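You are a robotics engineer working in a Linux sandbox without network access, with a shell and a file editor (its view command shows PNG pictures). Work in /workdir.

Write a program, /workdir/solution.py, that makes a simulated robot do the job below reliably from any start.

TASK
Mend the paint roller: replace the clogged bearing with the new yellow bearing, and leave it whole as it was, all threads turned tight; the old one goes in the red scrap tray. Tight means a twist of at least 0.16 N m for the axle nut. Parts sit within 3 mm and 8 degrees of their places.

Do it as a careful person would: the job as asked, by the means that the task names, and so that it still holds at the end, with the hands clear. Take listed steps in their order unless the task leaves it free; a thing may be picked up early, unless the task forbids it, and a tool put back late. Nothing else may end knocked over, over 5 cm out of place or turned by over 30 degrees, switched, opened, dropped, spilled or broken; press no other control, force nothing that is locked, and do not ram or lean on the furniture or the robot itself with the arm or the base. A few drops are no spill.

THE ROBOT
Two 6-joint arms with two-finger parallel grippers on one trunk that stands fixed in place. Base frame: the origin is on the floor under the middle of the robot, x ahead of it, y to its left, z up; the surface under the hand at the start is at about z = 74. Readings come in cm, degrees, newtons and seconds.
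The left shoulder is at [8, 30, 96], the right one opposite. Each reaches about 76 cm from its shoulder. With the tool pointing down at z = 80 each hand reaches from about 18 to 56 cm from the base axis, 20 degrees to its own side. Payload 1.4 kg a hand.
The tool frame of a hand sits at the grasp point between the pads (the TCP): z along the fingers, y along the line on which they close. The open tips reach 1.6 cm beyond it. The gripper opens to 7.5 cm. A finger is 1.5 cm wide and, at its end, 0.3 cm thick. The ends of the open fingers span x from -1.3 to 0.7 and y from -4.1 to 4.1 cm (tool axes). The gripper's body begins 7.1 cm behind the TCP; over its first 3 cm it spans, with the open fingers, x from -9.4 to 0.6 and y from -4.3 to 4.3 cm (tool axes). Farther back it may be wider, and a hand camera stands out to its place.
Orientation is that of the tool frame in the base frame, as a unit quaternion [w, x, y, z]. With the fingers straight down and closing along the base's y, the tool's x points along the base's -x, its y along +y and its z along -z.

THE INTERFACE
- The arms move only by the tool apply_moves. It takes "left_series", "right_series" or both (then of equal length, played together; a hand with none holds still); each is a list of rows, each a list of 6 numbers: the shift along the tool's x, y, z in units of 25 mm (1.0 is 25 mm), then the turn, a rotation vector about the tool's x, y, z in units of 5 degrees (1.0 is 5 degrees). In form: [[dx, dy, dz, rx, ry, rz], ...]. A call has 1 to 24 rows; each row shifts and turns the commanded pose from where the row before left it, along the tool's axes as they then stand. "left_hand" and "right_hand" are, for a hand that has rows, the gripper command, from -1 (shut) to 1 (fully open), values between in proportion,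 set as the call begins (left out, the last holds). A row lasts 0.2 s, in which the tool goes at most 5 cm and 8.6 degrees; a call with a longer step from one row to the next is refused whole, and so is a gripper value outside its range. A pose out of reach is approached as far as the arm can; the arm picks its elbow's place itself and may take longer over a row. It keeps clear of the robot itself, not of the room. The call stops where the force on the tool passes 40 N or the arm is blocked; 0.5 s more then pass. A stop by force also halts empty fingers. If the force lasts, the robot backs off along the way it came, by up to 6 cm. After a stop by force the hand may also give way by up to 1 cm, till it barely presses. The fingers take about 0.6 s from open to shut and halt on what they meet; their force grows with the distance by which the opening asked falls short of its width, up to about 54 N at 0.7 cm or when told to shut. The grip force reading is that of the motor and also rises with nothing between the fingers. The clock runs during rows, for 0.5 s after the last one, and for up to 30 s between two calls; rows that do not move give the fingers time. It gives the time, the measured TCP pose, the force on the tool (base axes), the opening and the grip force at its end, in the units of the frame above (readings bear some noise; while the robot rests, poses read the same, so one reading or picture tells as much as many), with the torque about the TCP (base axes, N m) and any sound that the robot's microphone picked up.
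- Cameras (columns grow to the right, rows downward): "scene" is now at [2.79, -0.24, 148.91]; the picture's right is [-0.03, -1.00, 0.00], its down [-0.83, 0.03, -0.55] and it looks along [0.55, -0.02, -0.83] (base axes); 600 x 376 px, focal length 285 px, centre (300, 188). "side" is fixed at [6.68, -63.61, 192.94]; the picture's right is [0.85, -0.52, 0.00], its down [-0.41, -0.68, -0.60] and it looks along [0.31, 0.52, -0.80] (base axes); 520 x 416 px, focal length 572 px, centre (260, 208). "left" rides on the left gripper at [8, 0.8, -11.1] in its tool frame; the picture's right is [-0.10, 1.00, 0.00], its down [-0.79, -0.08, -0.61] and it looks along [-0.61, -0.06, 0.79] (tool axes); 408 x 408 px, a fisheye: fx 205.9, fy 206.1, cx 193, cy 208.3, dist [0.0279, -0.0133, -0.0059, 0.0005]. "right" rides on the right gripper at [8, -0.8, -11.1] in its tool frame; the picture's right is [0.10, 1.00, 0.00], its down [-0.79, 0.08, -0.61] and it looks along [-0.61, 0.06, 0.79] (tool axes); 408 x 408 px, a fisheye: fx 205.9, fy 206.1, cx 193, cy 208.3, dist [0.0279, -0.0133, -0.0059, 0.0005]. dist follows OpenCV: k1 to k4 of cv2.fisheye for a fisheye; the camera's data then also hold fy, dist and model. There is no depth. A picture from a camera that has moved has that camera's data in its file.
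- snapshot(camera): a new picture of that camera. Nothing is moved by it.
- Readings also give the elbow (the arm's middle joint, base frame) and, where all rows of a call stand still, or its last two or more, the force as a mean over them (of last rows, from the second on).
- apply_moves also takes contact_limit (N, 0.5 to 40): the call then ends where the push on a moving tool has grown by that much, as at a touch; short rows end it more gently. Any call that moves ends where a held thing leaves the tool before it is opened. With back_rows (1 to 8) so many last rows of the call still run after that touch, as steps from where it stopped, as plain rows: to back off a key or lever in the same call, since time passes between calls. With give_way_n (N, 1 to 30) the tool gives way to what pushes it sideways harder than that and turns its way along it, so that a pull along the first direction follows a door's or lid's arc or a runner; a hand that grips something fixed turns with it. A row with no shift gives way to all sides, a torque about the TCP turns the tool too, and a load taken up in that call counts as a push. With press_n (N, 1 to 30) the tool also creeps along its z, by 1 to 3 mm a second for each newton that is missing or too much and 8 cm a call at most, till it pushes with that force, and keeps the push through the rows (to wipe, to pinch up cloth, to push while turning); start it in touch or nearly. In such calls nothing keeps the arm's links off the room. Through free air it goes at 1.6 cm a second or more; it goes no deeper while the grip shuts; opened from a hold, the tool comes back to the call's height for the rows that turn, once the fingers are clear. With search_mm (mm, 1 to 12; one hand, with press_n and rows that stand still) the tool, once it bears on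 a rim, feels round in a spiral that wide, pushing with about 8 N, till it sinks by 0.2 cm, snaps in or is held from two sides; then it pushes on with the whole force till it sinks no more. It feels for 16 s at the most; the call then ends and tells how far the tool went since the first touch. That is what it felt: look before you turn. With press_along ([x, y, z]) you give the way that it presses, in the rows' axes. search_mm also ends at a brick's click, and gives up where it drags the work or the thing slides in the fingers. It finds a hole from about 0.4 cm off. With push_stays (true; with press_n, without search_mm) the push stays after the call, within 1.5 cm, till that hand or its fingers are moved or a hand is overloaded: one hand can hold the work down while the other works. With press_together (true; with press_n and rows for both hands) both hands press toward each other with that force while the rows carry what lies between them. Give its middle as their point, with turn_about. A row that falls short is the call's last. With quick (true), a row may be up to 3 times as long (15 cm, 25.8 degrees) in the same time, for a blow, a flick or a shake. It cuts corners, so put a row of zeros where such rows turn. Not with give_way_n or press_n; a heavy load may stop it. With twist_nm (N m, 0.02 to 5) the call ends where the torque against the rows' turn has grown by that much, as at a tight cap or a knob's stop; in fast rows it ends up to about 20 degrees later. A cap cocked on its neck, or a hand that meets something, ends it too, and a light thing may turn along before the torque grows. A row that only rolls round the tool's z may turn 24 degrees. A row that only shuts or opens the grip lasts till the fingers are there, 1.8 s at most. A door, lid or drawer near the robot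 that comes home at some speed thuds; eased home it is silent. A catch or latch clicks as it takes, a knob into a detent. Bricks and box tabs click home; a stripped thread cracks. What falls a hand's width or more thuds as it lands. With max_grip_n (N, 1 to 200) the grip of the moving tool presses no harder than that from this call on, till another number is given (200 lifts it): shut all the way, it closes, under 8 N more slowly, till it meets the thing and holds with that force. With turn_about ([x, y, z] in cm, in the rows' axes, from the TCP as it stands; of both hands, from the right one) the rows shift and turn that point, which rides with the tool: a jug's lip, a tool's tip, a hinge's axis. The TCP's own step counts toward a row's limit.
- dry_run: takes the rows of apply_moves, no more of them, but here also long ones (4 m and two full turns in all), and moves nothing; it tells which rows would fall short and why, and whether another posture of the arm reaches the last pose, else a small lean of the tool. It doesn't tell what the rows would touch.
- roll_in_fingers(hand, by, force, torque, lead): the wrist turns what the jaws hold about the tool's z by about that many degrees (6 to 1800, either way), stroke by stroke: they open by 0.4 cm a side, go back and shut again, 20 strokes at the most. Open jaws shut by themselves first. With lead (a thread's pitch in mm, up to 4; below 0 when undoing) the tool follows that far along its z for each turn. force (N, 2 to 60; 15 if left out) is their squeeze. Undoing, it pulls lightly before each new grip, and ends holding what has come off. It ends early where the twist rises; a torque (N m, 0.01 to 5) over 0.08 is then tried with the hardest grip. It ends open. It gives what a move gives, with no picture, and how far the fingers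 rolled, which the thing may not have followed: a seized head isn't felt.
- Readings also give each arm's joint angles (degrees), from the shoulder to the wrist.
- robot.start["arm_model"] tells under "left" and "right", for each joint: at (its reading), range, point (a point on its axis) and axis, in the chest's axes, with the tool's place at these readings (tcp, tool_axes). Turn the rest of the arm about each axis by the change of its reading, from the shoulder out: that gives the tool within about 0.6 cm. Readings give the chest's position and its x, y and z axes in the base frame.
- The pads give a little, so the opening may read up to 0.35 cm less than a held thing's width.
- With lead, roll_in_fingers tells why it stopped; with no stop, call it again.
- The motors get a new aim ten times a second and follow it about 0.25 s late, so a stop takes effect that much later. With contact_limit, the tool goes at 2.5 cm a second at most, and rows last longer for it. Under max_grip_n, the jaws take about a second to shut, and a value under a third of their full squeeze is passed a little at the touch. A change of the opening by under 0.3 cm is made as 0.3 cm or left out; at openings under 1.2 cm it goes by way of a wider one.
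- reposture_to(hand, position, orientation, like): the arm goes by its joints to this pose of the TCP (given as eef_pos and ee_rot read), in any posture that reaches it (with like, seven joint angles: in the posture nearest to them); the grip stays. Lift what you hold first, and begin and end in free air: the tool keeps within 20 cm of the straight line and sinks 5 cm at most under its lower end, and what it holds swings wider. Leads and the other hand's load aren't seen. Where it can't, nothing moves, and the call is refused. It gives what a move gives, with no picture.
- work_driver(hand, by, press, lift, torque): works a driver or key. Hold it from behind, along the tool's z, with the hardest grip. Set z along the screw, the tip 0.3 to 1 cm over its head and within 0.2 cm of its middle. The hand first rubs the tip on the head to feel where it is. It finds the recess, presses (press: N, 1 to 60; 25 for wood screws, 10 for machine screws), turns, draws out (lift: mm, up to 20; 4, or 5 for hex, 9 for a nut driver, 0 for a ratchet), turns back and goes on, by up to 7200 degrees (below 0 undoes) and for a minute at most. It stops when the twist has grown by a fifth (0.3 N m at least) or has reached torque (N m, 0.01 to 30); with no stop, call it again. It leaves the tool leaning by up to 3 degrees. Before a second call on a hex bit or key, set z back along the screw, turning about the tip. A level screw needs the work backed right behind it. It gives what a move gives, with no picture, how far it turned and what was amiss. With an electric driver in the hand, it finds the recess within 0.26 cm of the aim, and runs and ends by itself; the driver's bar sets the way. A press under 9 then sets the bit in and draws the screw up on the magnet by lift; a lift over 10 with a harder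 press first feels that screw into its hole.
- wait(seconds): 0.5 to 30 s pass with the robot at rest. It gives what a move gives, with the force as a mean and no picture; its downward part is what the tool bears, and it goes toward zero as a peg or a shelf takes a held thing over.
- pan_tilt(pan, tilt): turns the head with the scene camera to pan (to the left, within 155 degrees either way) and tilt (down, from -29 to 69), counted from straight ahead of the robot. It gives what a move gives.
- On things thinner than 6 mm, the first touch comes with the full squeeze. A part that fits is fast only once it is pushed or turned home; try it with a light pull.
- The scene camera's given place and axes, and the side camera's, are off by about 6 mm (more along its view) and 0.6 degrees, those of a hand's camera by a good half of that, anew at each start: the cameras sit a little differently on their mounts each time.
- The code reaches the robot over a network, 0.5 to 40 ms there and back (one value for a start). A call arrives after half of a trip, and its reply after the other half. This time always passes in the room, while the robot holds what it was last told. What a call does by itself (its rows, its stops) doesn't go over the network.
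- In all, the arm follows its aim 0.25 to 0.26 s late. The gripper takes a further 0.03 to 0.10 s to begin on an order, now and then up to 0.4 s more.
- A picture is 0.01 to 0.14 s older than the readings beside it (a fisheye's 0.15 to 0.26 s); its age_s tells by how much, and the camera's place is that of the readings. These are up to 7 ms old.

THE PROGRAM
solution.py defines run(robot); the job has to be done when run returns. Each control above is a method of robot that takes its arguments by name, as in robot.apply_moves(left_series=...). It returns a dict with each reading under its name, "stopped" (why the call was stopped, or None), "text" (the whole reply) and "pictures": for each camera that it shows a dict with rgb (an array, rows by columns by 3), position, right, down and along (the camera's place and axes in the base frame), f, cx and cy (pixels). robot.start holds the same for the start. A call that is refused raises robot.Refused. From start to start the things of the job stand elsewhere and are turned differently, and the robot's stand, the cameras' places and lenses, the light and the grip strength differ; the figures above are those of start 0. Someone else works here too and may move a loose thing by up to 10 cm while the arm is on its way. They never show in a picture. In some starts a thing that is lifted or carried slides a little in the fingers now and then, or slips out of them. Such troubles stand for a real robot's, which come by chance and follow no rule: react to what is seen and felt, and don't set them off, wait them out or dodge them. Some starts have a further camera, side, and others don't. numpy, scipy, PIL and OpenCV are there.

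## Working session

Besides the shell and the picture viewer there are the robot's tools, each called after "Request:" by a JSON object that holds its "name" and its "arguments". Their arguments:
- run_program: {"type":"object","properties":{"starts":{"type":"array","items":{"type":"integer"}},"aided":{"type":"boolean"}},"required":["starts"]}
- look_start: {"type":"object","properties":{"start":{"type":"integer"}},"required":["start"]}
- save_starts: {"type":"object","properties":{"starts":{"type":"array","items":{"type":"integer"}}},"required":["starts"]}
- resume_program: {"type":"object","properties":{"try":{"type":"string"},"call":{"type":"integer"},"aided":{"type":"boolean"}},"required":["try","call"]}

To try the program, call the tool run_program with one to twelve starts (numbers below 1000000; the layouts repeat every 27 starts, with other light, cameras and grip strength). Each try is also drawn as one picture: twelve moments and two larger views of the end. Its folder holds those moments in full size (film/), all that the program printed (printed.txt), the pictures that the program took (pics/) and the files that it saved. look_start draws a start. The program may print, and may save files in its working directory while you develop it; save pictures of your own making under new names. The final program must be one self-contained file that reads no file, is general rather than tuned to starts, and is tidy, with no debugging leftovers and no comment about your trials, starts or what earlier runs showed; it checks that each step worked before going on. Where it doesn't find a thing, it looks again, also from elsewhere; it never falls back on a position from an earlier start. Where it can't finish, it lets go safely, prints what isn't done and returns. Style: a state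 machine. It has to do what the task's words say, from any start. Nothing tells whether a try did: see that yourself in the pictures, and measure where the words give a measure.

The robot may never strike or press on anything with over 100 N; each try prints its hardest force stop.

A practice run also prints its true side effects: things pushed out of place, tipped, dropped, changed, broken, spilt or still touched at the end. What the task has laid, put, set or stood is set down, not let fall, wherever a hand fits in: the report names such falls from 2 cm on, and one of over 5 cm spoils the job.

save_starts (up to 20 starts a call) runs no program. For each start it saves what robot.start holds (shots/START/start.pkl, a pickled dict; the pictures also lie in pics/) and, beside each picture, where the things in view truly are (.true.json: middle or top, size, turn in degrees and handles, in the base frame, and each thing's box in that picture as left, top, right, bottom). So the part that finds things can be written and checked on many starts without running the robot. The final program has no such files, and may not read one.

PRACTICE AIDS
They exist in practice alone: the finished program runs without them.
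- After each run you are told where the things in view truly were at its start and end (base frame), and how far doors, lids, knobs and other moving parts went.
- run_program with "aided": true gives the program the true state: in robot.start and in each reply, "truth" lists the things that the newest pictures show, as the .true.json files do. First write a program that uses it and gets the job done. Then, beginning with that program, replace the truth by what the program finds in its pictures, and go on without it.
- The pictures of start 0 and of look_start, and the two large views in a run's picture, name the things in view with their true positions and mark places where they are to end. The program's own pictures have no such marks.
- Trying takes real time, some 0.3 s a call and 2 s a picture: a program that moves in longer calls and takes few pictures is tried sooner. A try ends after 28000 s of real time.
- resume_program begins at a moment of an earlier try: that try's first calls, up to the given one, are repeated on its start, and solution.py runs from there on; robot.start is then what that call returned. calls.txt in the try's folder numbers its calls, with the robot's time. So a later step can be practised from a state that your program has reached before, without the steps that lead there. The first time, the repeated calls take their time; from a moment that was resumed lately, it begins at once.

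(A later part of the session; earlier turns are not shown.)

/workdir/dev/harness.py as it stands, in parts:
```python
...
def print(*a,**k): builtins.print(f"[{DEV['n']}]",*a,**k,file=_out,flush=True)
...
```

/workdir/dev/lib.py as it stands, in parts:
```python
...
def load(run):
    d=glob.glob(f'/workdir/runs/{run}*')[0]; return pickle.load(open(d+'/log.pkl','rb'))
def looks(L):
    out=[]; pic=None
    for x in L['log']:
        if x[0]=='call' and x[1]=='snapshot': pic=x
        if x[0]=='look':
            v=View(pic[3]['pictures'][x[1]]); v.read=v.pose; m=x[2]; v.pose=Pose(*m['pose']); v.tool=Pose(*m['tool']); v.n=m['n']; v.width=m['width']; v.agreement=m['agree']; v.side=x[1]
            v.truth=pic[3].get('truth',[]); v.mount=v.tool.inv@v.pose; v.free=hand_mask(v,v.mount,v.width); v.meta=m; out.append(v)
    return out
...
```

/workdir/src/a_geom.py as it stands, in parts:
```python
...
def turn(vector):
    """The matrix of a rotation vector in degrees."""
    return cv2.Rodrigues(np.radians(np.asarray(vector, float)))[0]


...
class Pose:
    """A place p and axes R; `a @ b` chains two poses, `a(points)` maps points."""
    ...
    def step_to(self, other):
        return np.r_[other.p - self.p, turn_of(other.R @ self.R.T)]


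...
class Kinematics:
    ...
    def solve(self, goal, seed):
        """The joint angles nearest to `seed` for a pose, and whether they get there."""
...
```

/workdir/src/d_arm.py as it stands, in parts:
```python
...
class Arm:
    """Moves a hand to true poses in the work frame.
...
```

```bash
cd /workdir && cat dev/e9.py; cat runs/013*/out.txt | cut -c1-170 | head -30;  cat runs/014*/out.txt | cut -c1-170 | head -30; cat > /tmp/t.py <<'E'
exec(open('/workdir/dev/lib.py').read())
def rp(r,side='left'):
    w,x,y,z=r[side+'_ee_rot']; return Pose(r[side+'_eef_pos'],Rotation.from_quat([x,y,z,w]).as_matrix())
for run in ('016','012','011','010'):
  L=load(run); K=Kinematics(L['start'],'left')
  for name in ('none','grid','tool.01','tool.01+rot.01','tool.01+rot.1','grid+rot.1','rows3'):
    C=rp(L['start']); out=[]; q=K.home
    for x in L['log']:
        if x[0]!='call' or x[1]!='apply_moves' or 'left_series' not in x[2]: continue
        if x[3]['stopped']: break
        for row in x[2]['left_series']:
            row=np.array(row)
            if name=='rows3': row=row.round(3)
            p=row[:3]*2.5; r=row[3:]*5
            if 'tool.01' in name: p=p.round(2)
            if 'rot.01' in name: r=r.round(2)
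            if 'rot.1' in name: r=r.round(1)
            C=C@Pose(p,turn(r))
            if 'grid' in name: C.p=C.p.round(2)
        out.append(rp(x[3]).step_to(C))
    out=np.array(out); n=len(out)//4
    print(run,name.ljust(15),*[out[i*n:(i+1)*n].mean(0).round(2) for i in range(4)])
E
python3 /tmp/t.py
```

```text
def at(x,y,z,h,l=0): return Pose((x,y,z),tool_axes(h,l))
def run(robot):
    try:
        link,B,a,hd=begin(robot)
        b=Arm(link,'right'); b.board=B
        b.move(b.pose.shifted([-3,0,7])); print(b.calibrate_mount())
        for P in (at(0,-42,22,10,15),at(0,-42,22,60,15),at(0,-42,22,-40,15)):
            b.move(P); print(b.look().agreement)
        b.move(at(-4,-42,22,90,0),at(-4,-33,22,90,45)); b.look()
        a.move(at(-4,-10,20,0,0)); a.look(); b.look()
        a.move(at(-4,-10,20,90,0)); a.look(); b.look()
        a.move(at(-4,-10,20,0,0),at(-4,-10,20,-90,0)); a.look(); b.look()
        a.move(at(-4,-10,22,hd,0),at(-3,0,22,hd,0))
        x,y=0.2,-22.3
        b.move(at(x,y-5,12,70,20),at(x,y-1,4,70,20)); b.look()
        b.move(at(x,y-1,3,70,35)); b.look()
        b.move(at(x,y+1,2.5,70,35)); b.look()
        b.move(at(x,y+5,5,70,0)); b.look()
        b.move(at(x,y+8,3,70,0)); b.look()
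    except Exception: pexc()
    finally: devsave(robot)
mount True [ 0.13  0.22 -0.41  0.16  0.2  -0.05]
state 0.928030303030303 [ 0.33 -0.37  0.17  0.56  1.12 -0.56]
True
0.7386363636363636
0.7770034843205574
0.8958333333333334
Traceback (most recent call last):
  File "solution.py", line 590, in run
    a.move(at(-4,-10,20,-90,0)); a.look(); b.look()
    ~~~~~~^^^^^^^^^^^^^^^^^^^^^
  File "solution.py", line 508, in move
    raise Trouble(f"a pose is out of the {self.side} arm's reach")
<run_path>.Trouble: a pose is out of the left arm's reach

mount True [ 0.13  0.22 -0.41  0.16  0.21 -0.05]
state 0.9318181818181818 [ 0.37 -0.3   0.11  0.53  1.08 -0.41]
True
0.7414772727272727
0.7785467128027682
0.8888888888888888
Traceback (most recent call last):
  File "solution.py", line 596, in run
    b.move(at(x,y+5,5,70,0)); b.look()
    ~~~~~~^^^^^^^^^^^^^^^^^^
  File "solution.py", line 508, in move
    raise Trouble(f"a pose is out of the {self.side} arm's reach")
<run_path>.Trouble: a pose is out of the right arm's reach

016 none            [-0.06 -0.02  0.03 -0.12 -0.1  -0.22] [-0.23  0.08  0.15 -0.24 -0.29 -0.22] [-0.31  0.11  0.02 -0.5  -0.57 -0.2 ] [-0.36  0.25 -0.2  -0.37 -0.49 -0.01]
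016 grid            [-0.05 -0.02  0.03 -0.12 -0.1  -0.22] [-0.22  0.08  0.15 -0.24 -0.29 -0.22] [-0.31  0.11  0.01 -0.5  -0.57 -0.2 ] [-0.35  0.25 -0.21 -0.37 -0.49 -0.01]
016 tool.01         [ 0.02 -0.07  0.08 -0.12 -0.1  -0.22] [ 0.   -0.04  0.34 -0.24 -0.29 -0.22] [ 0.07 -0.07  0.37 -0.5  -0.57 -0.2 ] [ 0.07  0.03  0.18 -0.37 -0.49 -0.01]
016 tool.01+rot.01  [ 0.02 -0.06  0.07 -0.12 -0.1  -0.17] [ 0.   -0.04  0.34 -0.1  -0.33 -0.17] [ 0.07 -0.06  0.35 -0.23 -0.6  -0.14] [ 0.06  0.04  0.17 -0.09 -0.54  0.04]
016 tool.01+rot.1   [ 0.   -0.05  0.08  0.4   0.31 -0.53] [-0.02 -0.03  0.36  2.66 -0.29 -1.07] [-0.03  0.19  0.09  4.51 -0.88 -1.69] [ 0.1   0.2  -0.03  4.92 -1.5  -2.11]
016 grid+rot.1      [-0.07 -0.02  0.02  0.4   0.31 -0.53] [-0.26  0.09  0.13  2.66 -0.29 -1.07] [-0.41  0.4  -0.3   4.51 -0.88 -1.69] [-0.35  0.39 -0.43  4.92 -1.5  -2.11]
016 rows3           [-0.07 -0.    0.03 -0.12 -0.09 -0.21] [-0.25  0.08  0.13 -0.24 -0.27 -0.22] [-0.34  0.09 -0.01 -0.54 -0.6  -0.25] [-0.39  0.23 -0.24 -0.44 -0.53 -0.11]
012 none            [ 0.11 -0.11  0.45 -0.38 -0.92 -0.14] [ 0.03 -0.04  0.41 -0.56 -1.02 -0.19] [ 0.03  0.09  0.44 -0.66 -1.03 -0.12] [-0.02  0.24  0.21 -0.45 -0.53 -0.13]
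012 grid            [ 0.12 -0.11  0.45 -0.38 -0.92 -0.14] [ 0.04 -0.04  0.4  -0.56 -1.02 -0.19] [ 0.04  0.09  0.43 -0.66 -1.03 -0.12] [-0.02  0.24  0.2  -0.45 -0.53 -0.13]
012 tool.01         [ 0.14 -0.1   0.46 -0.38 -0.92 -0.14] [ 0.06 -0.14  0.41 -0.56 -1.02 -0.19] [ 0.08 -0.13  0.43 -0.66 -1.03 -0.12] [ 0.02 -0.02  0.21 -0.45 -0.53 -0.13]
012 tool.01+rot.01  [ 0.13 -0.1   0.45 -0.36 -0.91 -0.09] [ 0.06 -0.13  0.41 -0.47 -0.99 -0.09] [ 0.08 -0.13  0.43 -0.49 -0.95 -0.03] [ 0.02 -0.01  0.2  -0.24 -0.4  -0.09]
012 tool.01+rot.1   [ 0.17 -0.12  0.47 -0.74 -1.26 -0.24] [ 0.1  -0.16  0.42 -1.17 -1.35  0.07] [ 0.11 -0.14  0.45 -1.68 -1.46  0.04] [-0.05 -0.09  0.29 -1.69 -1.11 -1.29]
012 grid+rot.1      [ 0.15 -0.14  0.46 -0.74 -1.26 -0.24] [ 0.11 -0.13  0.4  -1.17 -1.35  0.07] [ 0.15 -0.    0.46 -1.68 -1.46  0.04] [ 0.06  0.08  0.35 -1.69 -1.11 -1.29]
012 rows3           [ 0.1  -0.11  0.44 -0.36 -0.91 -0.17] [ 0.01 -0.04  0.4  -0.53 -1.03 -0.23] [-0.01  0.11  0.45 -0.61 -1.06 -0.17] [-0.06  0.27  0.22 -0.35 -0.56 -0.21]
011 none            [ 0.07 -0.07  0.38 -0.25 -0.76  0.11] [ 0.09  0.07  0.46  0.09 -1.08  0.15] [-0.01  0.05  0.38  0.17 -0.99  0.28] [-0.15 -0.05  0.17  0.15 -0.45  0.19]
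011 grid            [ 0.07 -0.07  0.37 -0.25 -0.76  0.11] [ 0.09  0.07  0.45  0.09 -1.08  0.15] [-0.    0.05  0.37  0.17 -0.99  0.28] [-0.15 -0.05  0.16  0.15 -0.45  0.19]
011 tool.01         [ 0.1  -0.07  0.38 -0.25 -0.76  0.11] [ 0.15  0.06  0.49  0.09 -1.08  0.15] [ 0.16  0.07  0.45  0.17 -0.99  0.28] [ 0.04 -0.04  0.27  0.15 -0.45  0.19]
011 tool.01+rot.01  [ 0.1  -0.07  0.38 -0.23 -0.71  0.08] [ 0.15  0.06  0.49  0.03 -1.1   0.07] [ 0.16  0.07  0.45  0.04 -1.19  0.09] [ 0.04 -0.05  0.28 -0.06 -0.66 -0.05]
011 tool.01+rot.1   [ 0.13 -0.08  0.39 -0.48 -1.08 -0.36] [ 0.19  0.05  0.5  -0.58 -1.   -3.13] [ 0.23  0.06  0.46 -1.01 -0.7  -6.41] [-0.51  0.09  0.34 -0.83 -0.5  -9.51]
011 grid+rot.1      [ 0.1  -0.09  0.39 -0.48 -1.08 -0.36] [ 0.16  0.03  0.47 -0.58 -1.   -3.13] [ 0.02  0.03  0.35 -1.01 -0.7  -6.41] [-0.8   0.07  0.17 -0.83 -0.5  -9.51]
011 rows3           [ 0.07 -0.07  0.37 -0.24 -0.78  0.07] [ 0.08  0.06  0.45  0.15 -1.06  0.04] [-0.01  0.02  0.38  0.29 -0.9   0.08] [-0.18 -0.06  0.16  0.31 -0.33 -0.05]
010 none            [ 0.52  0.03  0.28  0.52 -1.05  0.18] [ 1.35  0.02  0.23  0.49 -0.78 -0.07] [ 2.25  0.    0.14  0.46 -0.55  0.08] [ 2.19  0.04  0.13  0.44 -0.43 -0.15]
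010 grid            [ 1.15 -0.01  0.26  0.52 -1.05  0.18] [ 2.56 -0.08  0.32  0.49 -0.78 -0.07] [ 4.27 -0.02  0.28  0.46 -0.55  0.08] [ 4.23  0.23  0.29  0.44 -0.43 -0.15]
010 tool.01         [ 0.98  0.03  0.29  0.52 -1.05  0.18] [ 2.74  0.02  0.24  0.49 -0.78 -0.07] [ 4.51 -0.02  0.14  0.46 -0.55  0.08] [ 4.45  0.02  0.12  0.44 -0.43 -0.15]
010 tool.01+rot.01  [ 0.98  0.03  0.29  0.52 -1.06  0.18] [ 2.74  0.02  0.24  0.49 -0.78 -0.07] [ 4.51 -0.02  0.14  0.47 -0.53  0.09] [ 4.45  0.02  0.12  0.44 -0.4  -0.13]
010 tool.01+rot.1   [ 0.98  0.03  0.29 -0.82  0.34 -1.25] [ 2.74 -0.08  0.15 -3.46  3.17 -4.15] [ 4.53 -0.29 -0.15 -6.13  3.88 -6.25] [ 4.49 -0.31 -0.19 -9.17 -0.21 -8.49]
010 grid+rot.1      [ 1.16 -0.05  0.22 -0.82  0.34 -1.25] [ 2.55 -0.32 -0.17 -3.46  3.17 -4.15] [ 4.29 -0.56 -0.63 -6.13  3.88 -6.25] [ 4.25 -0.6  -0.69 -9.17 -0.21 -8.49]
010 rows3           [ 0.52  0.03  0.28  0.51 -1.05  0.18] [ 1.35  0.02  0.23  0.48 -0.78 -0.07] [ 2.26 -0.    0.14  0.46 -0.55  0.09] [ 2.19  0.04  0.13  0.44 -0.43 -0.14]
```

```bash
cd /workdir && cat > /tmp/t.py <<'E'
exec(open('/workdir/dev/lib.py').read())
def rp(r,side='left'):
    w,x,y,z=r[side+'_ee_rot']; return Pose(r[side+'_eef_pos'],Rotation.from_quat([x,y,z,w]).as_matrix())
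D={}
for run in ('005','006','007','008','009','010','011','012','016'):
    try: L=load(run)
    except Exception as e: print(run,e); continue
    calls=[]
    for x in L['log']:
        if x[0]!='call': continue
        if x[1] not in('apply_moves','snapshot','wait'): break
        if x[1]!='apply_moves' or 'left_series' not in x[2]: continue
        if x[3]['stopped'] or any(k in x[2] for k in('press_n','give_way_n','turn_about')): break
        calls.append((np.array(x[2]['left_series']),rp(x[3])))
    D[run]=(rp(L['start']),calls); print(run,len(calls),sum(len(c[0]) for c in calls))
pickle.dump({k:((v[0].p,v[0].R),[(r,(p.p,p.R)) for r,p in v[1]]) for k,v in D.items()},open('/tmp/rows.pkl','wb'))
def sim(run,f,percall=None):
    C,calls=D[run]; C=Pose(C.p,C.R); out=[]
    for rows,P in calls:
        for row in rows: C=f(C,row[:3]*2.5,row[3:]*5)
        if percall: C=percall(C)
        out.append(P.step_to(C))
    return np.array(out)
def rep(name,f,percall=None):
    print(name.ljust(14),*['%.2f/%.2f'%(np.sqrt((o[:,:2]**2).sum(1).mean()),np.sqrt((o[:,3:]**2).sum(1).mean())) for o in (sim(r,f,percall) for r in D if len(D[r][1])>8)])
rep('exact',lambda C,p,r:C@Pose(p,turn(r)))
for a in (.5,1,-.5): rep(f'screw{a}',lambda C,p,r:C@Pose(turn(a*r)@p,turn(r)))
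for res in (.002,.0025,.005,.01,.02,.025):
    rep(f'tool{res}',lambda C,p,r:C@Pose((p/res).round()*res,turn(r)))
    rep(f'world{res}',lambda C,p,r:Pose(C.p+((C.R@p)/res).round()*res,C.R@turn(r)))
rep('trunc.01',lambda C,p,r:C@Pose(np.trunc(p/.01)*.01,turn(r)))
E
python3 /tmp/t.py
```

```text
005 42 91
006 40 103
007 93 415
008 264 1139
009 307 2243
010 153 1957
011 204 1135
012 204 1182
016 164 1032
exact          0.16/0.78 0.28/1.39 0.21/1.20 0.37/1.49 0.96/1.10 1.75/1.15 0.26/1.26 0.25/1.34 0.39/1.03
screw0.5       0.33/0.78 0.64/1.39 0.35/1.20 1.06/1.49 0.73/1.10 1.72/1.15 0.91/1.26 0.92/1.34 1.02/1.03
screw1         0.61/0.78 1.21/1.39 0.68/1.20 1.84/1.49 1.68/1.10 1.70/1.15 1.73/1.26 1.78/1.34 1.70/1.03
screw-0.5      0.31/0.78 0.67/1.39 0.47/1.20 0.61/1.49 1.99/1.10 1.77/1.15 0.83/1.26 0.90/1.34 0.48/1.03
tool0.002      0.16/0.78 0.28/1.39 0.22/1.20 0.39/1.49 1.09/1.10 2.10/1.15 0.27/1.26 0.25/1.34 0.38/1.03
world0.002     0.16/0.78 0.28/1.39 0.22/1.20 0.37/1.49 1.06/1.10 2.08/1.15 0.26/1.26 0.25/1.34 0.40/1.03
tool0.0025     0.16/0.78 0.28/1.39 0.22/1.20 0.37/1.49 0.99/1.10 1.75/1.15 0.26/1.26 0.26/1.34 0.41/1.03
world0.0025    0.16/0.78 0.28/1.39 0.22/1.20 0.36/1.49 0.93/1.10 1.78/1.15 0.26/1.26 0.25/1.34 0.40/1.03
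tool0.005      0.16/0.78 0.28/1.39 0.22/1.20 0.40/1.49 0.92/1.10 1.81/1.15 0.27/1.26 0.25/1.34 0.35/1.03
world0.005     0.16/0.78 0.28/1.39 0.21/1.20 0.46/1.49 0.81/1.10 1.75/1.15 0.26/1.26 0.26/1.34 0.39/1.03
tool0.01       0.16/0.78 0.28/1.39 0.22/1.20 0.36/1.49 1.51/1.10 3.51/1.15 0.27/1.26 0.24/1.34 0.26/1.03
world0.01      0.17/0.78 0.28/1.39 0.27/1.20 0.32/1.49 1.41/1.10 3.35/1.15 0.26/1.26 0.26/1.34 0.39/1.03
tool0.02       0.16/0.78 0.28/1.39 0.35/1.20 0.39/1.49 1.24/1.10 4.29/1.15 0.37/1.26 0.39/1.34 0.80/1.03
world0.02      0.17/0.78 0.29/1.39 0.31/1.20 0.38/1.49 1.49/1.10 5.26/1.15 0.90/1.26 0.70/1.34 0.44/1.03
tool0.025      0.16/0.78 0.28/1.39 0.35/1.20 0.41/1.49 1.36/1.10 4.81/1.15 0.35/1.26 0.83/1.34 1.02/1.03
world0.025     0.18/0.78 0.29/1.39 0.29/1.20 0.54/1.49 1.32/1.10 4.33/1.15 0.32/1.26 0.49/1.34 0.44/1.03
trunc.01       0.18/0.78 0.28/1.39 0.29/1.20 0.35/1.49 1.54/1.10 3.83/1.15 0.37/1.26 0.27/1.34 1.31/1.03
```

```bash
cd /workdir && cat > /tmp/t.py <<'E'
exec(open('/workdir/dev/lib.py').read())
np.set_printoptions(precision=4,suppress=True,linewidth=200)
D=pickle.load(open('/tmp/rows.pkl','rb'))
C,calls=D['010']; C=Pose(*C)
for i,(rows,P) in enumerate(calls):
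    for row in rows: C=C@Pose(row[:3]*2.5,turn(row[3:]*5))
    if 40<=i<54:
        print(i,len(rows),'first',rows[0]*([2.5]*3+[5]*3),'mid',rows[len(rows)//2]*([2.5]*3+[5]*3),'C-P',Pose(*P).step_to(C)[:3].round(2), 'P',P[0])
E
python3 /tmp/t.py; grep -n "def play" -A22 runs/010*/solution.py
```

```text
40 7 first [0.5 0.5 0.5 2.5 2.5 2.5] mid [-0.25 -0.25 -0.25 -1.25 -1.25 -1.25] C-P [ 0.95 -0.02  0.16] P [35.18 30.28 95.68]
41 1 first [-1.0534  0.001   0.1371  0.1166  0.575   0.2223] mid [-1.0534  0.001   0.1371  0.1166  0.575   0.2223] C-P [ 1.15 -0.04 -0.17] P [36.03 30.28 95.86]
42 7 first [0.5 0.5 0.5 2.5 2.5 2.5] mid [-0.25 -0.25 -0.25 -1.25 -1.25 -1.25] C-P [ 1.12 -0.07  0.44] P [36.06 30.31 95.25]
43 24 first [ 0.01 -0.25  0.    0.    0.    0.  ] mid [ 0.01 -0.25  0.    0.    0.    0.  ] C-P [0.97 0.12 0.35] P [35.98 30.12 95.35]
44 24 first [ 0.01 -0.25  0.    0.    0.    0.  ] mid [ 0.01 -0.25  0.    0.    0.    0.  ] C-P [0.91 0.08 0.22] P [35.8  30.17 95.48]
45 12 first [ 0.01 -0.25  0.    0.    0.    0.  ] mid [ 0.01 -0.25  0.    0.    0.    0.  ] C-P [0.95 0.19 0.25] P [35.64 30.06 95.45]
46 7 first [0.5 0.5 0.5 2.5 2.5 2.5] mid [-0.25 -0.25 -0.25 -1.25 -1.25 -1.25] C-P [1.1  0.03 0.33] P [35.49 30.22 95.37]
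47 1 first [-0.5719  0.1062  0.095  -0.2268  0.0006 -0.1189] mid [-0.5719  0.1062  0.095  -0.2268  0.0006 -0.1189] C-P [1.35 0.   0.07] P [35.81 30.34 95.53]
48 7 first [0.5 0.5 0.5 2.5 2.5 2.5] mid [-0.25 -0.25 -0.25 -1.25 -1.25 -1.25] C-P [ 1.15 -0.14  0.37] P [36.01 30.48 95.23]
49 24 first [ 0.02 -0.25  0.    0.    0.    0.  ] mid [ 0.02 -0.25  0.    0.    0.    0.  ] C-P [0.89 0.14 0.24] P [35.79 30.21 95.37]
50 6 first [ 0.02 -0.25  0.    0.    0.    0.  ] mid [0.02 0.25 0.   0.   0.   0.  ] C-P [1.   0.08 0.25] P [35.56 30.27 95.36]
51 7 first [0.5 0.5 0.5 2.5 2.5 2.5] mid [-0.25 -0.25 -0.25 -1.25 -1.25 -1.25] C-P [ 1.11 -0.03  0.46] P [35.45 30.38 95.15]
52 1 first [-0.5538  0.1074 -0.1085 -0.1161  0.1171  0.1103] mid [-0.5538  0.1074 -0.1085 -0.1161  0.1171  0.1103] C-P [ 1.17 -0.07  0.18] P [35.94 30.52 95.53]
53 7 first [0.5 0.5 0.5 2.5 2.5 2.5] mid [-0.25 -0.25 -0.25 -1.25 -1.25 -1.25] C-P [ 1.08 -0.12  0.45] P [36.03 30.57 95.26]
465:    def play(self, commands, rest=0, **options):
466-        """Sends joint-space commands as rows, then `rest` rows that stand still."""
467-        commands = list(commands)
468-        commands += [commands[-1] if commands else self.command] * rest
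469-        for first in range(0, len(commands), 24):
470-            batch, rows = commands[first:first + 24], []
471-            before = self.kinematics.pose(self.command)
472-            for q in batch:
473-                after = self.kinematics.pose(q)
474-                step = before.inv @ after
475-                rows.append([*(step.p / 2.5).tolist(), *(turn_of(step.R) / 5).tolist()])
476-                before = after
477-            reply = self.link.call("apply_moves", **{f"{self.side}_series": rows}, **options)
478-            self.command = batch[-1]
479-            if reply["stopped"]:
480-                self.command = self.aim = self.read_joints()
481-                raise Trouble(f"the {self.side} arm was stopped: {reply['stopped']}")
482-
483-    def glide(self, q, speed=2.5, rest=1, lag=None):
484-        """Goes to the joint readings q, in rows of `speed` cm at the most."""
485-        goal = q if lag is None else q + lag
486-        way = self.kinematics.pose(self.command).step_to(self.kinematics.pose(goal))
487-        count = int(max(np.linalg.norm(way[:3]) / speed, np.abs(goal - self.command).max() / (2 * speed),
```

```bash
cd /workdir && cat dev/e7.py; cat > /tmp/t.py <<'E'
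exec(open('/workdir/dev/lib.py').read())
np.set_printoptions(precision=4,suppress=True,linewidth=200)
D=pickle.load(open('/tmp/rows.pkl','rb'))
C,calls=D['010']; C=Pose(*C)
for i,(rows,P) in enumerate(calls):
    for row in rows: C=C@Pose(row[:3]*2.5,turn(row[3:]*5))
    if (i<40 or 54<=i<100) and len(rows)!=7 and len(rows)>1:
        print(i,len(rows),rows[0]*([2.5]*3+[5]*3),rows[1]*([2.5]*3+[5]*3),'C-P',Pose(*P).step_to(C)[:3].round(2))
E
python3 /tmp/t.py | cut -c1-170 | awk 'NR%2==1'
```

```text
def run(robot):
    try:
        link=Link(robot); a=Arm(link,'left'); a.board=Pose()
        a.move(a.pose.shifted([-3,0,7]))
        def raw(rows,**k):
            for i in range(0,len(rows),24): link.call('apply_moves',left_series=rows[i:i+24],**k)
        def probe():
            raw([[.2,.2,.2,.5,.5,.5]]*2+[[-.1,-.1,-.1,-.25,-.25,-.25]]*4+[[0]*6])
            return a.read_pose()
        probe(); p=probe()
        def test(tag,row,back=None):
            nonlocal p
            row=np.array(row,float); n=int(np.clip(.24/np.abs(row[:3]).max() if np.abs(row[:3]).max()>0 else .5/np.abs(row[3:]).max(),10,120))
            if back is None: back=[0]*6
            rows=[]; C=Pose()
            for i in range(n):
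                r=row+np.array(back)*(1 if i%2 else -1); rows.append(r.tolist()); C=C@Pose(r[:3]*2.5,turn(r[3:]*5))
            raw(rows); q=probe(); s=p.inv@q
            print(tag,row.round(4).tolist(),n,'sent',np.r_[C.p,turn_of(C.R)],'got',np.r_[s.p,turn_of(s.R)])
            s=q.inv@p
            raw([[*(s.p/2.5).tolist(),*(turn_of(s.R)/5).tolist()]]); p=probe()
        for v in (.002,.004,.006,.009,.012,.02): test('x',[v,0,0,0,0,0])
        for v in (.002,.004,.008): test('x with big y',[v,0,0,0,0,0],[0,.1,0,0,0,0])
        for v in (.002,.004,.008): test('x with big roll',[v,0,0,0,0,0],[0,0,0,0,0,.3])
        for v in (.002,.004,.008): test('x with big pitch',[v,0,0,0,0,0],[0,0,0,0,.3,0])
        for v in (.004,.008,.016,.03): test('ry',[0,0,0,0,v,0])
        for v in (.004,.008,.016): test('ry with big y',[0,0,0,0,v,0],[0,.1,0,0,0,0])
        for v in (.004,.008,.016): test('ry with big roll',[0,0,0,0,v,0],[0,0,0,0,0,.3])
    except Exception: pexc()
    finally: devsave(robot)
0 5 [ 0.5299 -0.0225 -2.3609 -0.0059 -0.84    0.0029] [ 0.7387 -0.0219 -1.7634  0.0002  0.     -0.    ] C-P [0.05 0.07 0.64]
4 24 [0.005 0.    0.    0.    0.    0.   ] [0.005 0.    0.    0.    0.    0.   ] C-P [0.2  0.08 0.25]
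6 24 [0.005 0.    0.    0.    0.    0.   ] [0.005 0.    0.    0.    0.    0.   ] C-P [0.54 0.08 0.31]
11 24 [0.01 0.   0.   0.   0.   0.  ] [0.01 0.   0.   0.   0.   0.  ] C-P [ 0.59 -0.03  0.34]
13 12 [0.01 0.   0.   0.   0.   0.  ] [0.01 0.   0.   0.   0.   0.  ] C-P [0.64 0.04 0.22]
18 16 [0.015 0.    0.    0.    0.    0.   ] [0.015 0.    0.    0.    0.    0.   ] C-P [ 0.43 -0.01  0.27]
23 2 [0.0225 0.     0.     0.     0.     0.    ] [0.0225 0.     0.     0.     0.     0.    ] C-P [0.35 0.01 0.2 ]
31 12 [0.05 0.   0.   0.   0.   0.  ] [0.05 0.   0.   0.   0.   0.  ] C-P [0.33 0.   0.19]
36 24 [ 0.005 -0.25   0.     0.     0.     0.   ] [0.005 0.25  0.    0.    0.    0.   ] C-P [0.45 0.12 0.19]
38 24 [ 0.005 -0.25   0.     0.     0.     0.   ] [0.005 0.25  0.    0.    0.    0.   ] C-P [0.79 0.15 0.25]
54 24 [ 0.005  0.     0.     0.     0.    -1.5  ] [0.005 0.    0.    0.    0.    1.5  ] C-P [1.06 0.05 0.27]
56 24 [ 0.005  0.     0.     0.     0.    -1.5  ] [0.005 0.    0.    0.    0.    1.5  ] C-P [1.2  0.06 0.29]
58 24 [ 0.005  0.     0.     0.     0.    -1.5  ] [0.005 0.    0.    0.    0.    1.5  ] C-P [1.4  0.04 0.25]
63 24 [ 0.01  0.    0.    0.    0.   -1.5 ] [0.01 0.   0.   0.   0.   1.5 ] C-P [1.37 0.04 0.27]
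68 24 [ 0.02  0.    0.    0.    0.   -1.5 ] [0.02 0.   0.   0.   0.   1.5 ] C-P [1.45 0.02 0.15]
73 24 [ 0.005  0.     0.     0.    -1.5    0.   ] [0.005 0.    0.    0.    1.5   0.   ] C-P [1.79 0.03 0.26]
75 24 [ 0.005  0.     0.     0.    -1.5    0.   ] [0.005 0.    0.    0.    1.5   0.   ] C-P [2.02 0.06 0.11]
77 24 [ 0.005  0.     0.     0.    -1.5    0.   ] [0.005 0.    0.    0.    1.5   0.   ] C-P [ 2.2  -0.03  0.19]
82 24 [ 0.01  0.    0.    0.   -1.5   0.  ] [0.01 0.   0.   0.   1.5  0.  ] C-P [2.28 0.08 0.21]
87 24 [ 0.02  0.    0.    0.   -1.5   0.  ] [0.02 0.   0.   0.   1.5  0.  ] C-P [ 2.17 -0.05  0.28]
92 24 [0.   0.   0.   0.   0.02 0.  ] [0.   0.   0.   0.   0.02 0.  ] C-P [ 2.3  -0.03  0.18]
94 24 [0.   0.   0.   0.   0.02 0.  ] [0.   0.   0.   0.   0.02 0.  ] C-P [ 2.16  0.04 -0.06]
96 24 [0.   0.   0.   0.   0.02 0.  ] [0.   0.   0.   0.   0.02 0.  ] C-P [ 2.13  0.04 -0.12]
```

```bash
cd /workdir && cat > /tmp/t.py <<'E'
exec(open('/workdir/dev/lib.py').read())
np.set_printoptions(precision=4,suppress=True,linewidth=200)
D=pickle.load(open('/tmp/rows.pkl','rb'))
C,calls=D['009']; C=Pose(*C); T=C; W=C
for i,(rows,P) in enumerate(calls):
    for row in rows:
        p,r=row[:3]*2.5,row[3:]*5
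        C=C@Pose(p,turn(r)); T=T@Pose(p.round(2),turn(r)); W=W@Pose(p,turn(r)); W.p=W.p.round(2)
    if i%14==0: print(i,len(rows),rows[len(rows)//2]*([2.5]*3+[5]*3),*[Pose(*P).step_to(X)[:3].round(2) for X in(C,T,W)])
E
python3 /tmp/t.py | cut -c1-170; cat runs/010*/out.txt | cut -c1-200
```

```text
0 5 [ 0.7394 -0.0219 -1.7628  0.0003  0.     -0.    ] [0.01 0.07 0.65] [0.01 0.07 0.64] [0.   0.05 0.64]
14 12 [0. 0. 0. 0. 0. 6.] [ 0.18 -0.2   0.03] [ 0.19 -0.17  0.01] [ 0.1  -0.23 -0.01]
28 24 [ 0.  0.  0.  0.  0. -6.] [0.02 0.11 0.26] [0.03 0.14 0.24] [-0.06  0.08  0.22]
42 15 [ 0.2639 -0.1023  0.2356 -0.2206  0.8761 -0.0326] [-0.31 -0.09 -0.37] [-0.29 -0.05 -0.38] [-0.42 -0.13 -0.43]
56 1 [0. 0. 0. 0. 0. 0.] [-0.27 -0.07 -0.33] [-0.25 -0.03 -0.34] [-0.38 -0.11 -0.39]
70 1 [0. 0. 0. 0. 0. 0.] [-0.23 -0.05 -0.3 ] [-0.21 -0.01 -0.31] [-0.34 -0.09 -0.36]
84 15 [-0.2398  0.0854 -0.2153  0.3319 -0.8404 -0.0236] [ 0.43 -0.12  0.52] [ 0.45 -0.07  0.53] [ 0.3  -0.16  0.46]
98 3 [0. 0. 0. 0. 0. 0.] [-0.08 -0.01 -0.17] [-0.05  0.04 -0.17] [-0.22 -0.06 -0.25]
112 24 [-0.002  -0.0036  0.0012  0.0229  0.0021 -6.    ] [-0.01 -0.04  0.23] [-0.    0.09  0.26] [-0.22 -0.02  0.16]
126 24 [ 0.0039  0.0038 -0.0012 -0.0228 -0.0016  6.0001] [ 0.13 -0.16  0.18] [-0.03 -0.11  0.32] [-0.13 -0.17  0.23]
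140 24 [-0.0036 -0.0035 -0.0018  0.0228 -0.0033 -6.    ] [0.4  0.06 0.01] [0.07 0.1  0.18] [0.03 0.09 0.11]
154 15 [ 0.2639 -0.1023  0.2356 -0.2206  0.8761 -0.0326] [-0.03  0.03 -0.61] [-0.45  0.   -0.39] [-0.48 -0.02 -0.45]
168 2 [0. 0. 0. 0. 0. 0.] [ 0.38  0.06 -0.41] [ 0.    0.03 -0.2 ] [-0.07  0.   -0.25]
182 2 [0. 0. 0. 0. 0. 0.] [ 0.45 -0.08 -0.39] [ 0.12 -0.08 -0.19] [ 0.   -0.13 -0.23]
196 15 [-0.2398  0.0854 -0.2153  0.3319 -0.8404 -0.0236] [0.72 0.   0.41] [0.43 0.03 0.61] [ 0.25 -0.05  0.58]
210 1 [-0.05  0.    0.    0.    0.    0.  ] [ 0.44  0.06 -0.23] [ 0.46  0.09 -0.04] [ 0.26  0.   -0.08]
224 1 [-0.05  0.    0.    0.    0.    0.  ] [0.84 0.02 0.06] [1.21 0.04 0.25] [ 1.01 -0.04  0.21]
238 1 [-0.05  0.    0.    0.    0.    0.  ] [1.36 0.08 0.08] [2.08 0.1  0.28] [1.88 0.02 0.23]
252 10 [0.005 0.    0.    0.    0.    6.   ] [ 1.47 -0.21 -0.03] [ 2.36 -0.27  0.18] [ 2.12 -0.37  0.1 ]
266 1 [-0.0426 -0.0217 -0.      0.      0.      0.    ] [ 1.83 -0.24 -0.14] [ 2.88 -0.37  0.07] [ 2.64 -0.47 -0.01]
280 10 [ 0.  0.  0.  0.  0. -6.] [ 1.9  -0.2  -0.24] [ 3.15 -0.45 -0.03] [ 2.91 -0.54 -0.11]
294 10 [0.005 0.    0.    0.    0.    6.   ] [ 2.15 -0.51 -0.08] [ 3.6  -0.86  0.13] [ 3.36 -0.95  0.05]
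x [0.002, 0.0, 0.0, 0.0, 0.0, 0.0] 120 sent [0.6 0.  0.  0.  0.  0. ] got [ 1.08 -0.05 -0.12 -0.24 -0.8   0.12]
x [0.004, 0.0, 0.0, 0.0, 0.0, 0.0] 60 sent [0.6 0.  0.  0.  0.  0. ] got [ 0.47 -0.22 -0.07  0.11 -0.34  0.  ]
x [0.006, 0.0, 0.0, 0.0, 0.0, 0.0] 40 sent [0.6 0.  0.  0.  0.  0. ] got [ 0.32 -0.03  0.02 -0.11 -0.   -0.23]
x [0.009, 0.0, 0.0, 0.0, 0.0, 0.0] 26 sent [0.59 0.   0.   0.   0.   0.  ] got [ 0.51 -0.11 -0.12 -0.23 -0.23  0.12]
x [0.012, 0.0, 0.0, 0.0, 0.0, 0.0] 20 sent [0.6 0.  0.  0.  0.  0. ] got [ 0.41  0.11 -0.07 -0.23 -0.23 -0.11]
x [0.02, 0.0, 0.0, 0.0, 0.0, 0.0] 12 sent [0.6 0.  0.  0.  0.  0. ] got [ 0.58 -0.15  0.02 -0.12 -0.34  0.  ]
x with big y [0.002, 0.0, 0.0, 0.0, 0.0, 0.0] 120 sent [0.6 0.  0.  0.  0.  0. ] got [ 1.05 -0.01 -0.13 -0.12 -0.57 -0.22]
x with big y [0.004, 0.0, 0.0, 0.0, 0.0, 0.0] 60 sent [0.6 0.  0.  0.  0.  0. ] got [ 0.57 -0.1  -0.1   0.23 -0.    0.12]
x with big y [0.008, 0.0, 0.0, 0.0, 0.0, 0.0] 30 sent [0.6 0.  0.  0.  0.  0. ] got [ 0.55 -0.11  0.11  0.12 -0.12 -0.11]
x with big roll [0.002, 0.0, 0.0, 0.0, 0.0, 0.0] 120 sent [ 0.6  -0.01  0.    0.    0.   -0.  ] got [ 1.26 -0.17 -0.13  0.34 -0.12  0.12]
x with big roll [0.004, 0.0, 0.0, 0.0, 0.0, 0.0] 60 sent [ 0.6  -0.01  0.    0.    0.   -0.  ] got [ 0.4   0.05 -0.16  0.11 -0.69  0.01]
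x with big roll [0.008, 0.0, 0.0, 0.0, 0.0, 0.0] 30 sent [ 0.6  -0.01  0.    0.    0.   -0.  ] got [ 0.54 -0.02  0.06  0.12  0.11 -0.11]
x with big pitch [0.002, 0.0, 0.0, 0.0, 0.0, 0.0] 120 sent [ 0.6   0.    0.01  0.   -0.    0.  ] got [ 1.39  0.03  0.21 -0.11  0.46  0.22]
x with big pitch [0.004, 0.0, 0.0, 0.0, 0.0, 0.0] 60 sent [ 0.6   0.    0.01  0.   -0.    0.  ] got [ 0.76 -0.01 -0.02  0.35  0.45 -0.11]
x with big pitch [0.008, 0.0, 0.0, 0.0, 0.0, 0.0] 30 sent [ 0.6   0.    0.01  0.   -0.    0.  ] got [ 0.56 -0.14  0.11  0.12  0.11  0.  ]
ry [0.0, 0.0, 0.0, 0.0, 0.004, 0.0] 120 sent [0.  0.  0.  0.  2.4 0. ] got [-0.03 -0.03  0.15 -0.32  2.41 -0.13]
ry [0.0, 0.0, 0.0, 0.0, 0.008, 0.0] 62 sent [0.   0.   0.   0.   2.48 0.  ] got [ 0.3  -0.11  0.26  0.25  3.32  0.33]
ry [0.0, 0.0, 0.0, 0.0, 0.016, 0.0] 31 sent [0.   0.   0.   0.   2.48 0.  ] got [ 0.08  0.03 -0.08  0.13  2.29 -0.01]
ry [0.0, 0.0, 0.0, 0.0, 0.03, 0.0] 16 sent [0.  0.  0.  0.  2.4 0. ] got [ 0.01  0.11  0.31  0.02  2.75 -0.23]
ry with big y [0.0, 0.0, 0.0, 0.0, 0.004, 0.0] 120 sent [0.  0.  0.  0.  2.4 0. ] got [ 0.01  0.01 -0.12 -0.21  2.41 -0.01]
ry with big y [0.0, 0.0, 0.0, 0.0, 0.008, 0.0] 62 sent [0.   0.   0.   0.   2.48 0.  ] got [ 0.27  0.03  0.13  0.14  2.98 -0.01]
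ry with big y [0.0, 0.0, 0.0, 0.0, 0.016, 0.0] 31 sent [ 0.   -0.25  0.    0.    2.48  0.  ] got [ 0.26 -0.13 -0.12 -0.2   2.52 -0.13]
ry with big roll [0.0, 0.0, 0.0, 0.0, 0.004, 0.0] 120 sent [ 0.    0.    0.    0.03  2.4  -0.  ] got [ 0.18 -0.11  0.01 -0.2   2.52 -0.13]
ry with big roll [0.0, 0.0, 0.0, 0.0, 0.008, 0.0] 62 sent [ 0.    0.    0.    0.03  2.48 -0.  ] got [-0.01 -0.1  -0.04  0.37  2.28 -0.24]
ry with big roll [0.0, 0.0, 0.0, 0.0, 0.016, 0.0] 31 sent [ 0.    0.    0.    0.    2.48 -1.5 ] got [ 0.12 -0.08  0.08 -0.08  2.29 -1.38]
```

```bash
cd /workdir
cat > /tmp/t.py <<'E'
exec(open('/workdir/dev/lib.py').read())
D=pickle.load(open('/tmp/rows.pkl','rb'))
for run in ('011','012','016'):
    K=Kinematics(load(run)['start'],'left')
    C,calls=D[run]; C=Pose(*C); q=K.home; c=K.home; rec=[]
    for i,(rows,P) in enumerate(calls):
        cs=[c]
        for row in rows:
            C=C@Pose((row[:3]*2.5).round(2),turn((row[3:]*5).round(2))); cs.append(K.solve(C,cs[-1])[0])
        c=cs[-1]; q=K.solve(Pose(*P),c)[0]
        d=c-cs[max(0,len(cs)-6)]
        rec.append(np.r_[c-q,d])
    rec=np.array(rec); print(run)
    for j in range(6):
        a=rec[rec[:,6+j]>1.0,j]; b=rec[rec[:,6+j]<-1.0,j]
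        print('  j',j+1,'fwd %.2f±%.2f (%d)'%(a.mean(),a.std(),len(a)),'back %.2f±%.2f (%d)'%(b.mean(),b.std(),len(b)),'all',np.percentile(rec[:,j],[2,50,98]))
E
python3 /tmp/t.py
```

```text
011
  j 1 fwd 0.24±0.08 (18) back -0.19±0.15 (18) all [-0.44  0.08  0.37]
  j 2 fwd 0.71±0.17 (5) back -1.09±0.21 (51) all [-1.42 -0.95  0.95]
  j 3 fwd 0.66±0.24 (80) back -1.19±0.56 (22) all [-1.68  0.4   1.1 ]
  j 4 fwd 0.92±0.40 (22) back -0.64±0.20 (51) all [-1.04 -0.49  1.21]
  j 5 fwd nan±nan (0) back -0.48±0.03 (3) all [-0.49  0.14  0.62]
  j 6 fwd 0.70±0.22 (33) back -0.52±0.16 (32) all [-0.68 -0.01  1.03]
012
  j 1 fwd 0.23±0.08 (19) back -0.03±0.12 (19) all [-0.3   0.01  0.34]
  j 2 fwd 0.71±0.23 (10) back -1.00±0.30 (42) all [-1.45 -0.97  0.98]
  j 3 fwd 0.68±0.29 (73) back -0.87±0.41 (18) all [-1.02  0.41  1.16]
  j 4 fwd 0.66±0.38 (17) back -0.60±0.38 (47) all [-1.06 -0.47  0.87]
  j 5 fwd 0.37±0.00 (1) back -0.53±0.12 (3) all [-0.85 -0.14  0.43]
  j 6 fwd 0.77±0.21 (34) back -0.49±0.20 (34) all [-0.76 -0.22  1.  ]
016
  j 1 fwd 0.32±0.04 (4) back -0.25±0.05 (3) all [-0.32  0.01  0.36]
  j 2 fwd 0.59±0.30 (9) back -1.12±0.39 (5) all [-1.5  -0.42  0.77]
  j 3 fwd 0.53±0.22 (7) back -0.26±0.59 (9) all [-0.98  0.11  0.69]
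  j 4 fwd 0.50±0.28 (36) back -0.68±0.22 (9) all [-0.87 -0.13  0.96]
  j 5 fwd 0.70±0.25 (15) back -0.42±0.09 (16) all [-0.64 -0.21  1.05]
  j 6 fwd 0.51±0.18 (17) back -0.49±0.13 (17) all [-0.72 -0.16  0.68]/tmp/t.py:16: RuntimeWarning: Mean of empty slice.
  print('  j',j+1,'fwd %.2f±%.2f (%d)'%(a.mean(),a.std(),len(a)),'back %.2f±%.2f (%d)'%(b.mean(),b.std(),len(b)),'all',np.percentile(rec[:,j],[2,50,98]))
numpy/_core/_methods.py:144: RuntimeWarning: invalid value encountered in scalar divide
  ret = ret.dtype.type(ret / rcount)
numpy/_core/_methods.py:222: RuntimeWarning: Degrees of freedom <= 0 for slice
  ret = _var(a, axis=axis, dtype=dtype, out=out, ddof=ddof,
numpy/_core/_methods.py:180: RuntimeWarning: invalid value encountered in divide
  arrmean = um.true_divide(arrmean, div, out=arrmean,
numpy/_core/_methods.py:214: RuntimeWarning: invalid value encountered in scalar divide
  ret = ret.dtype.type(ret / rcount)
```

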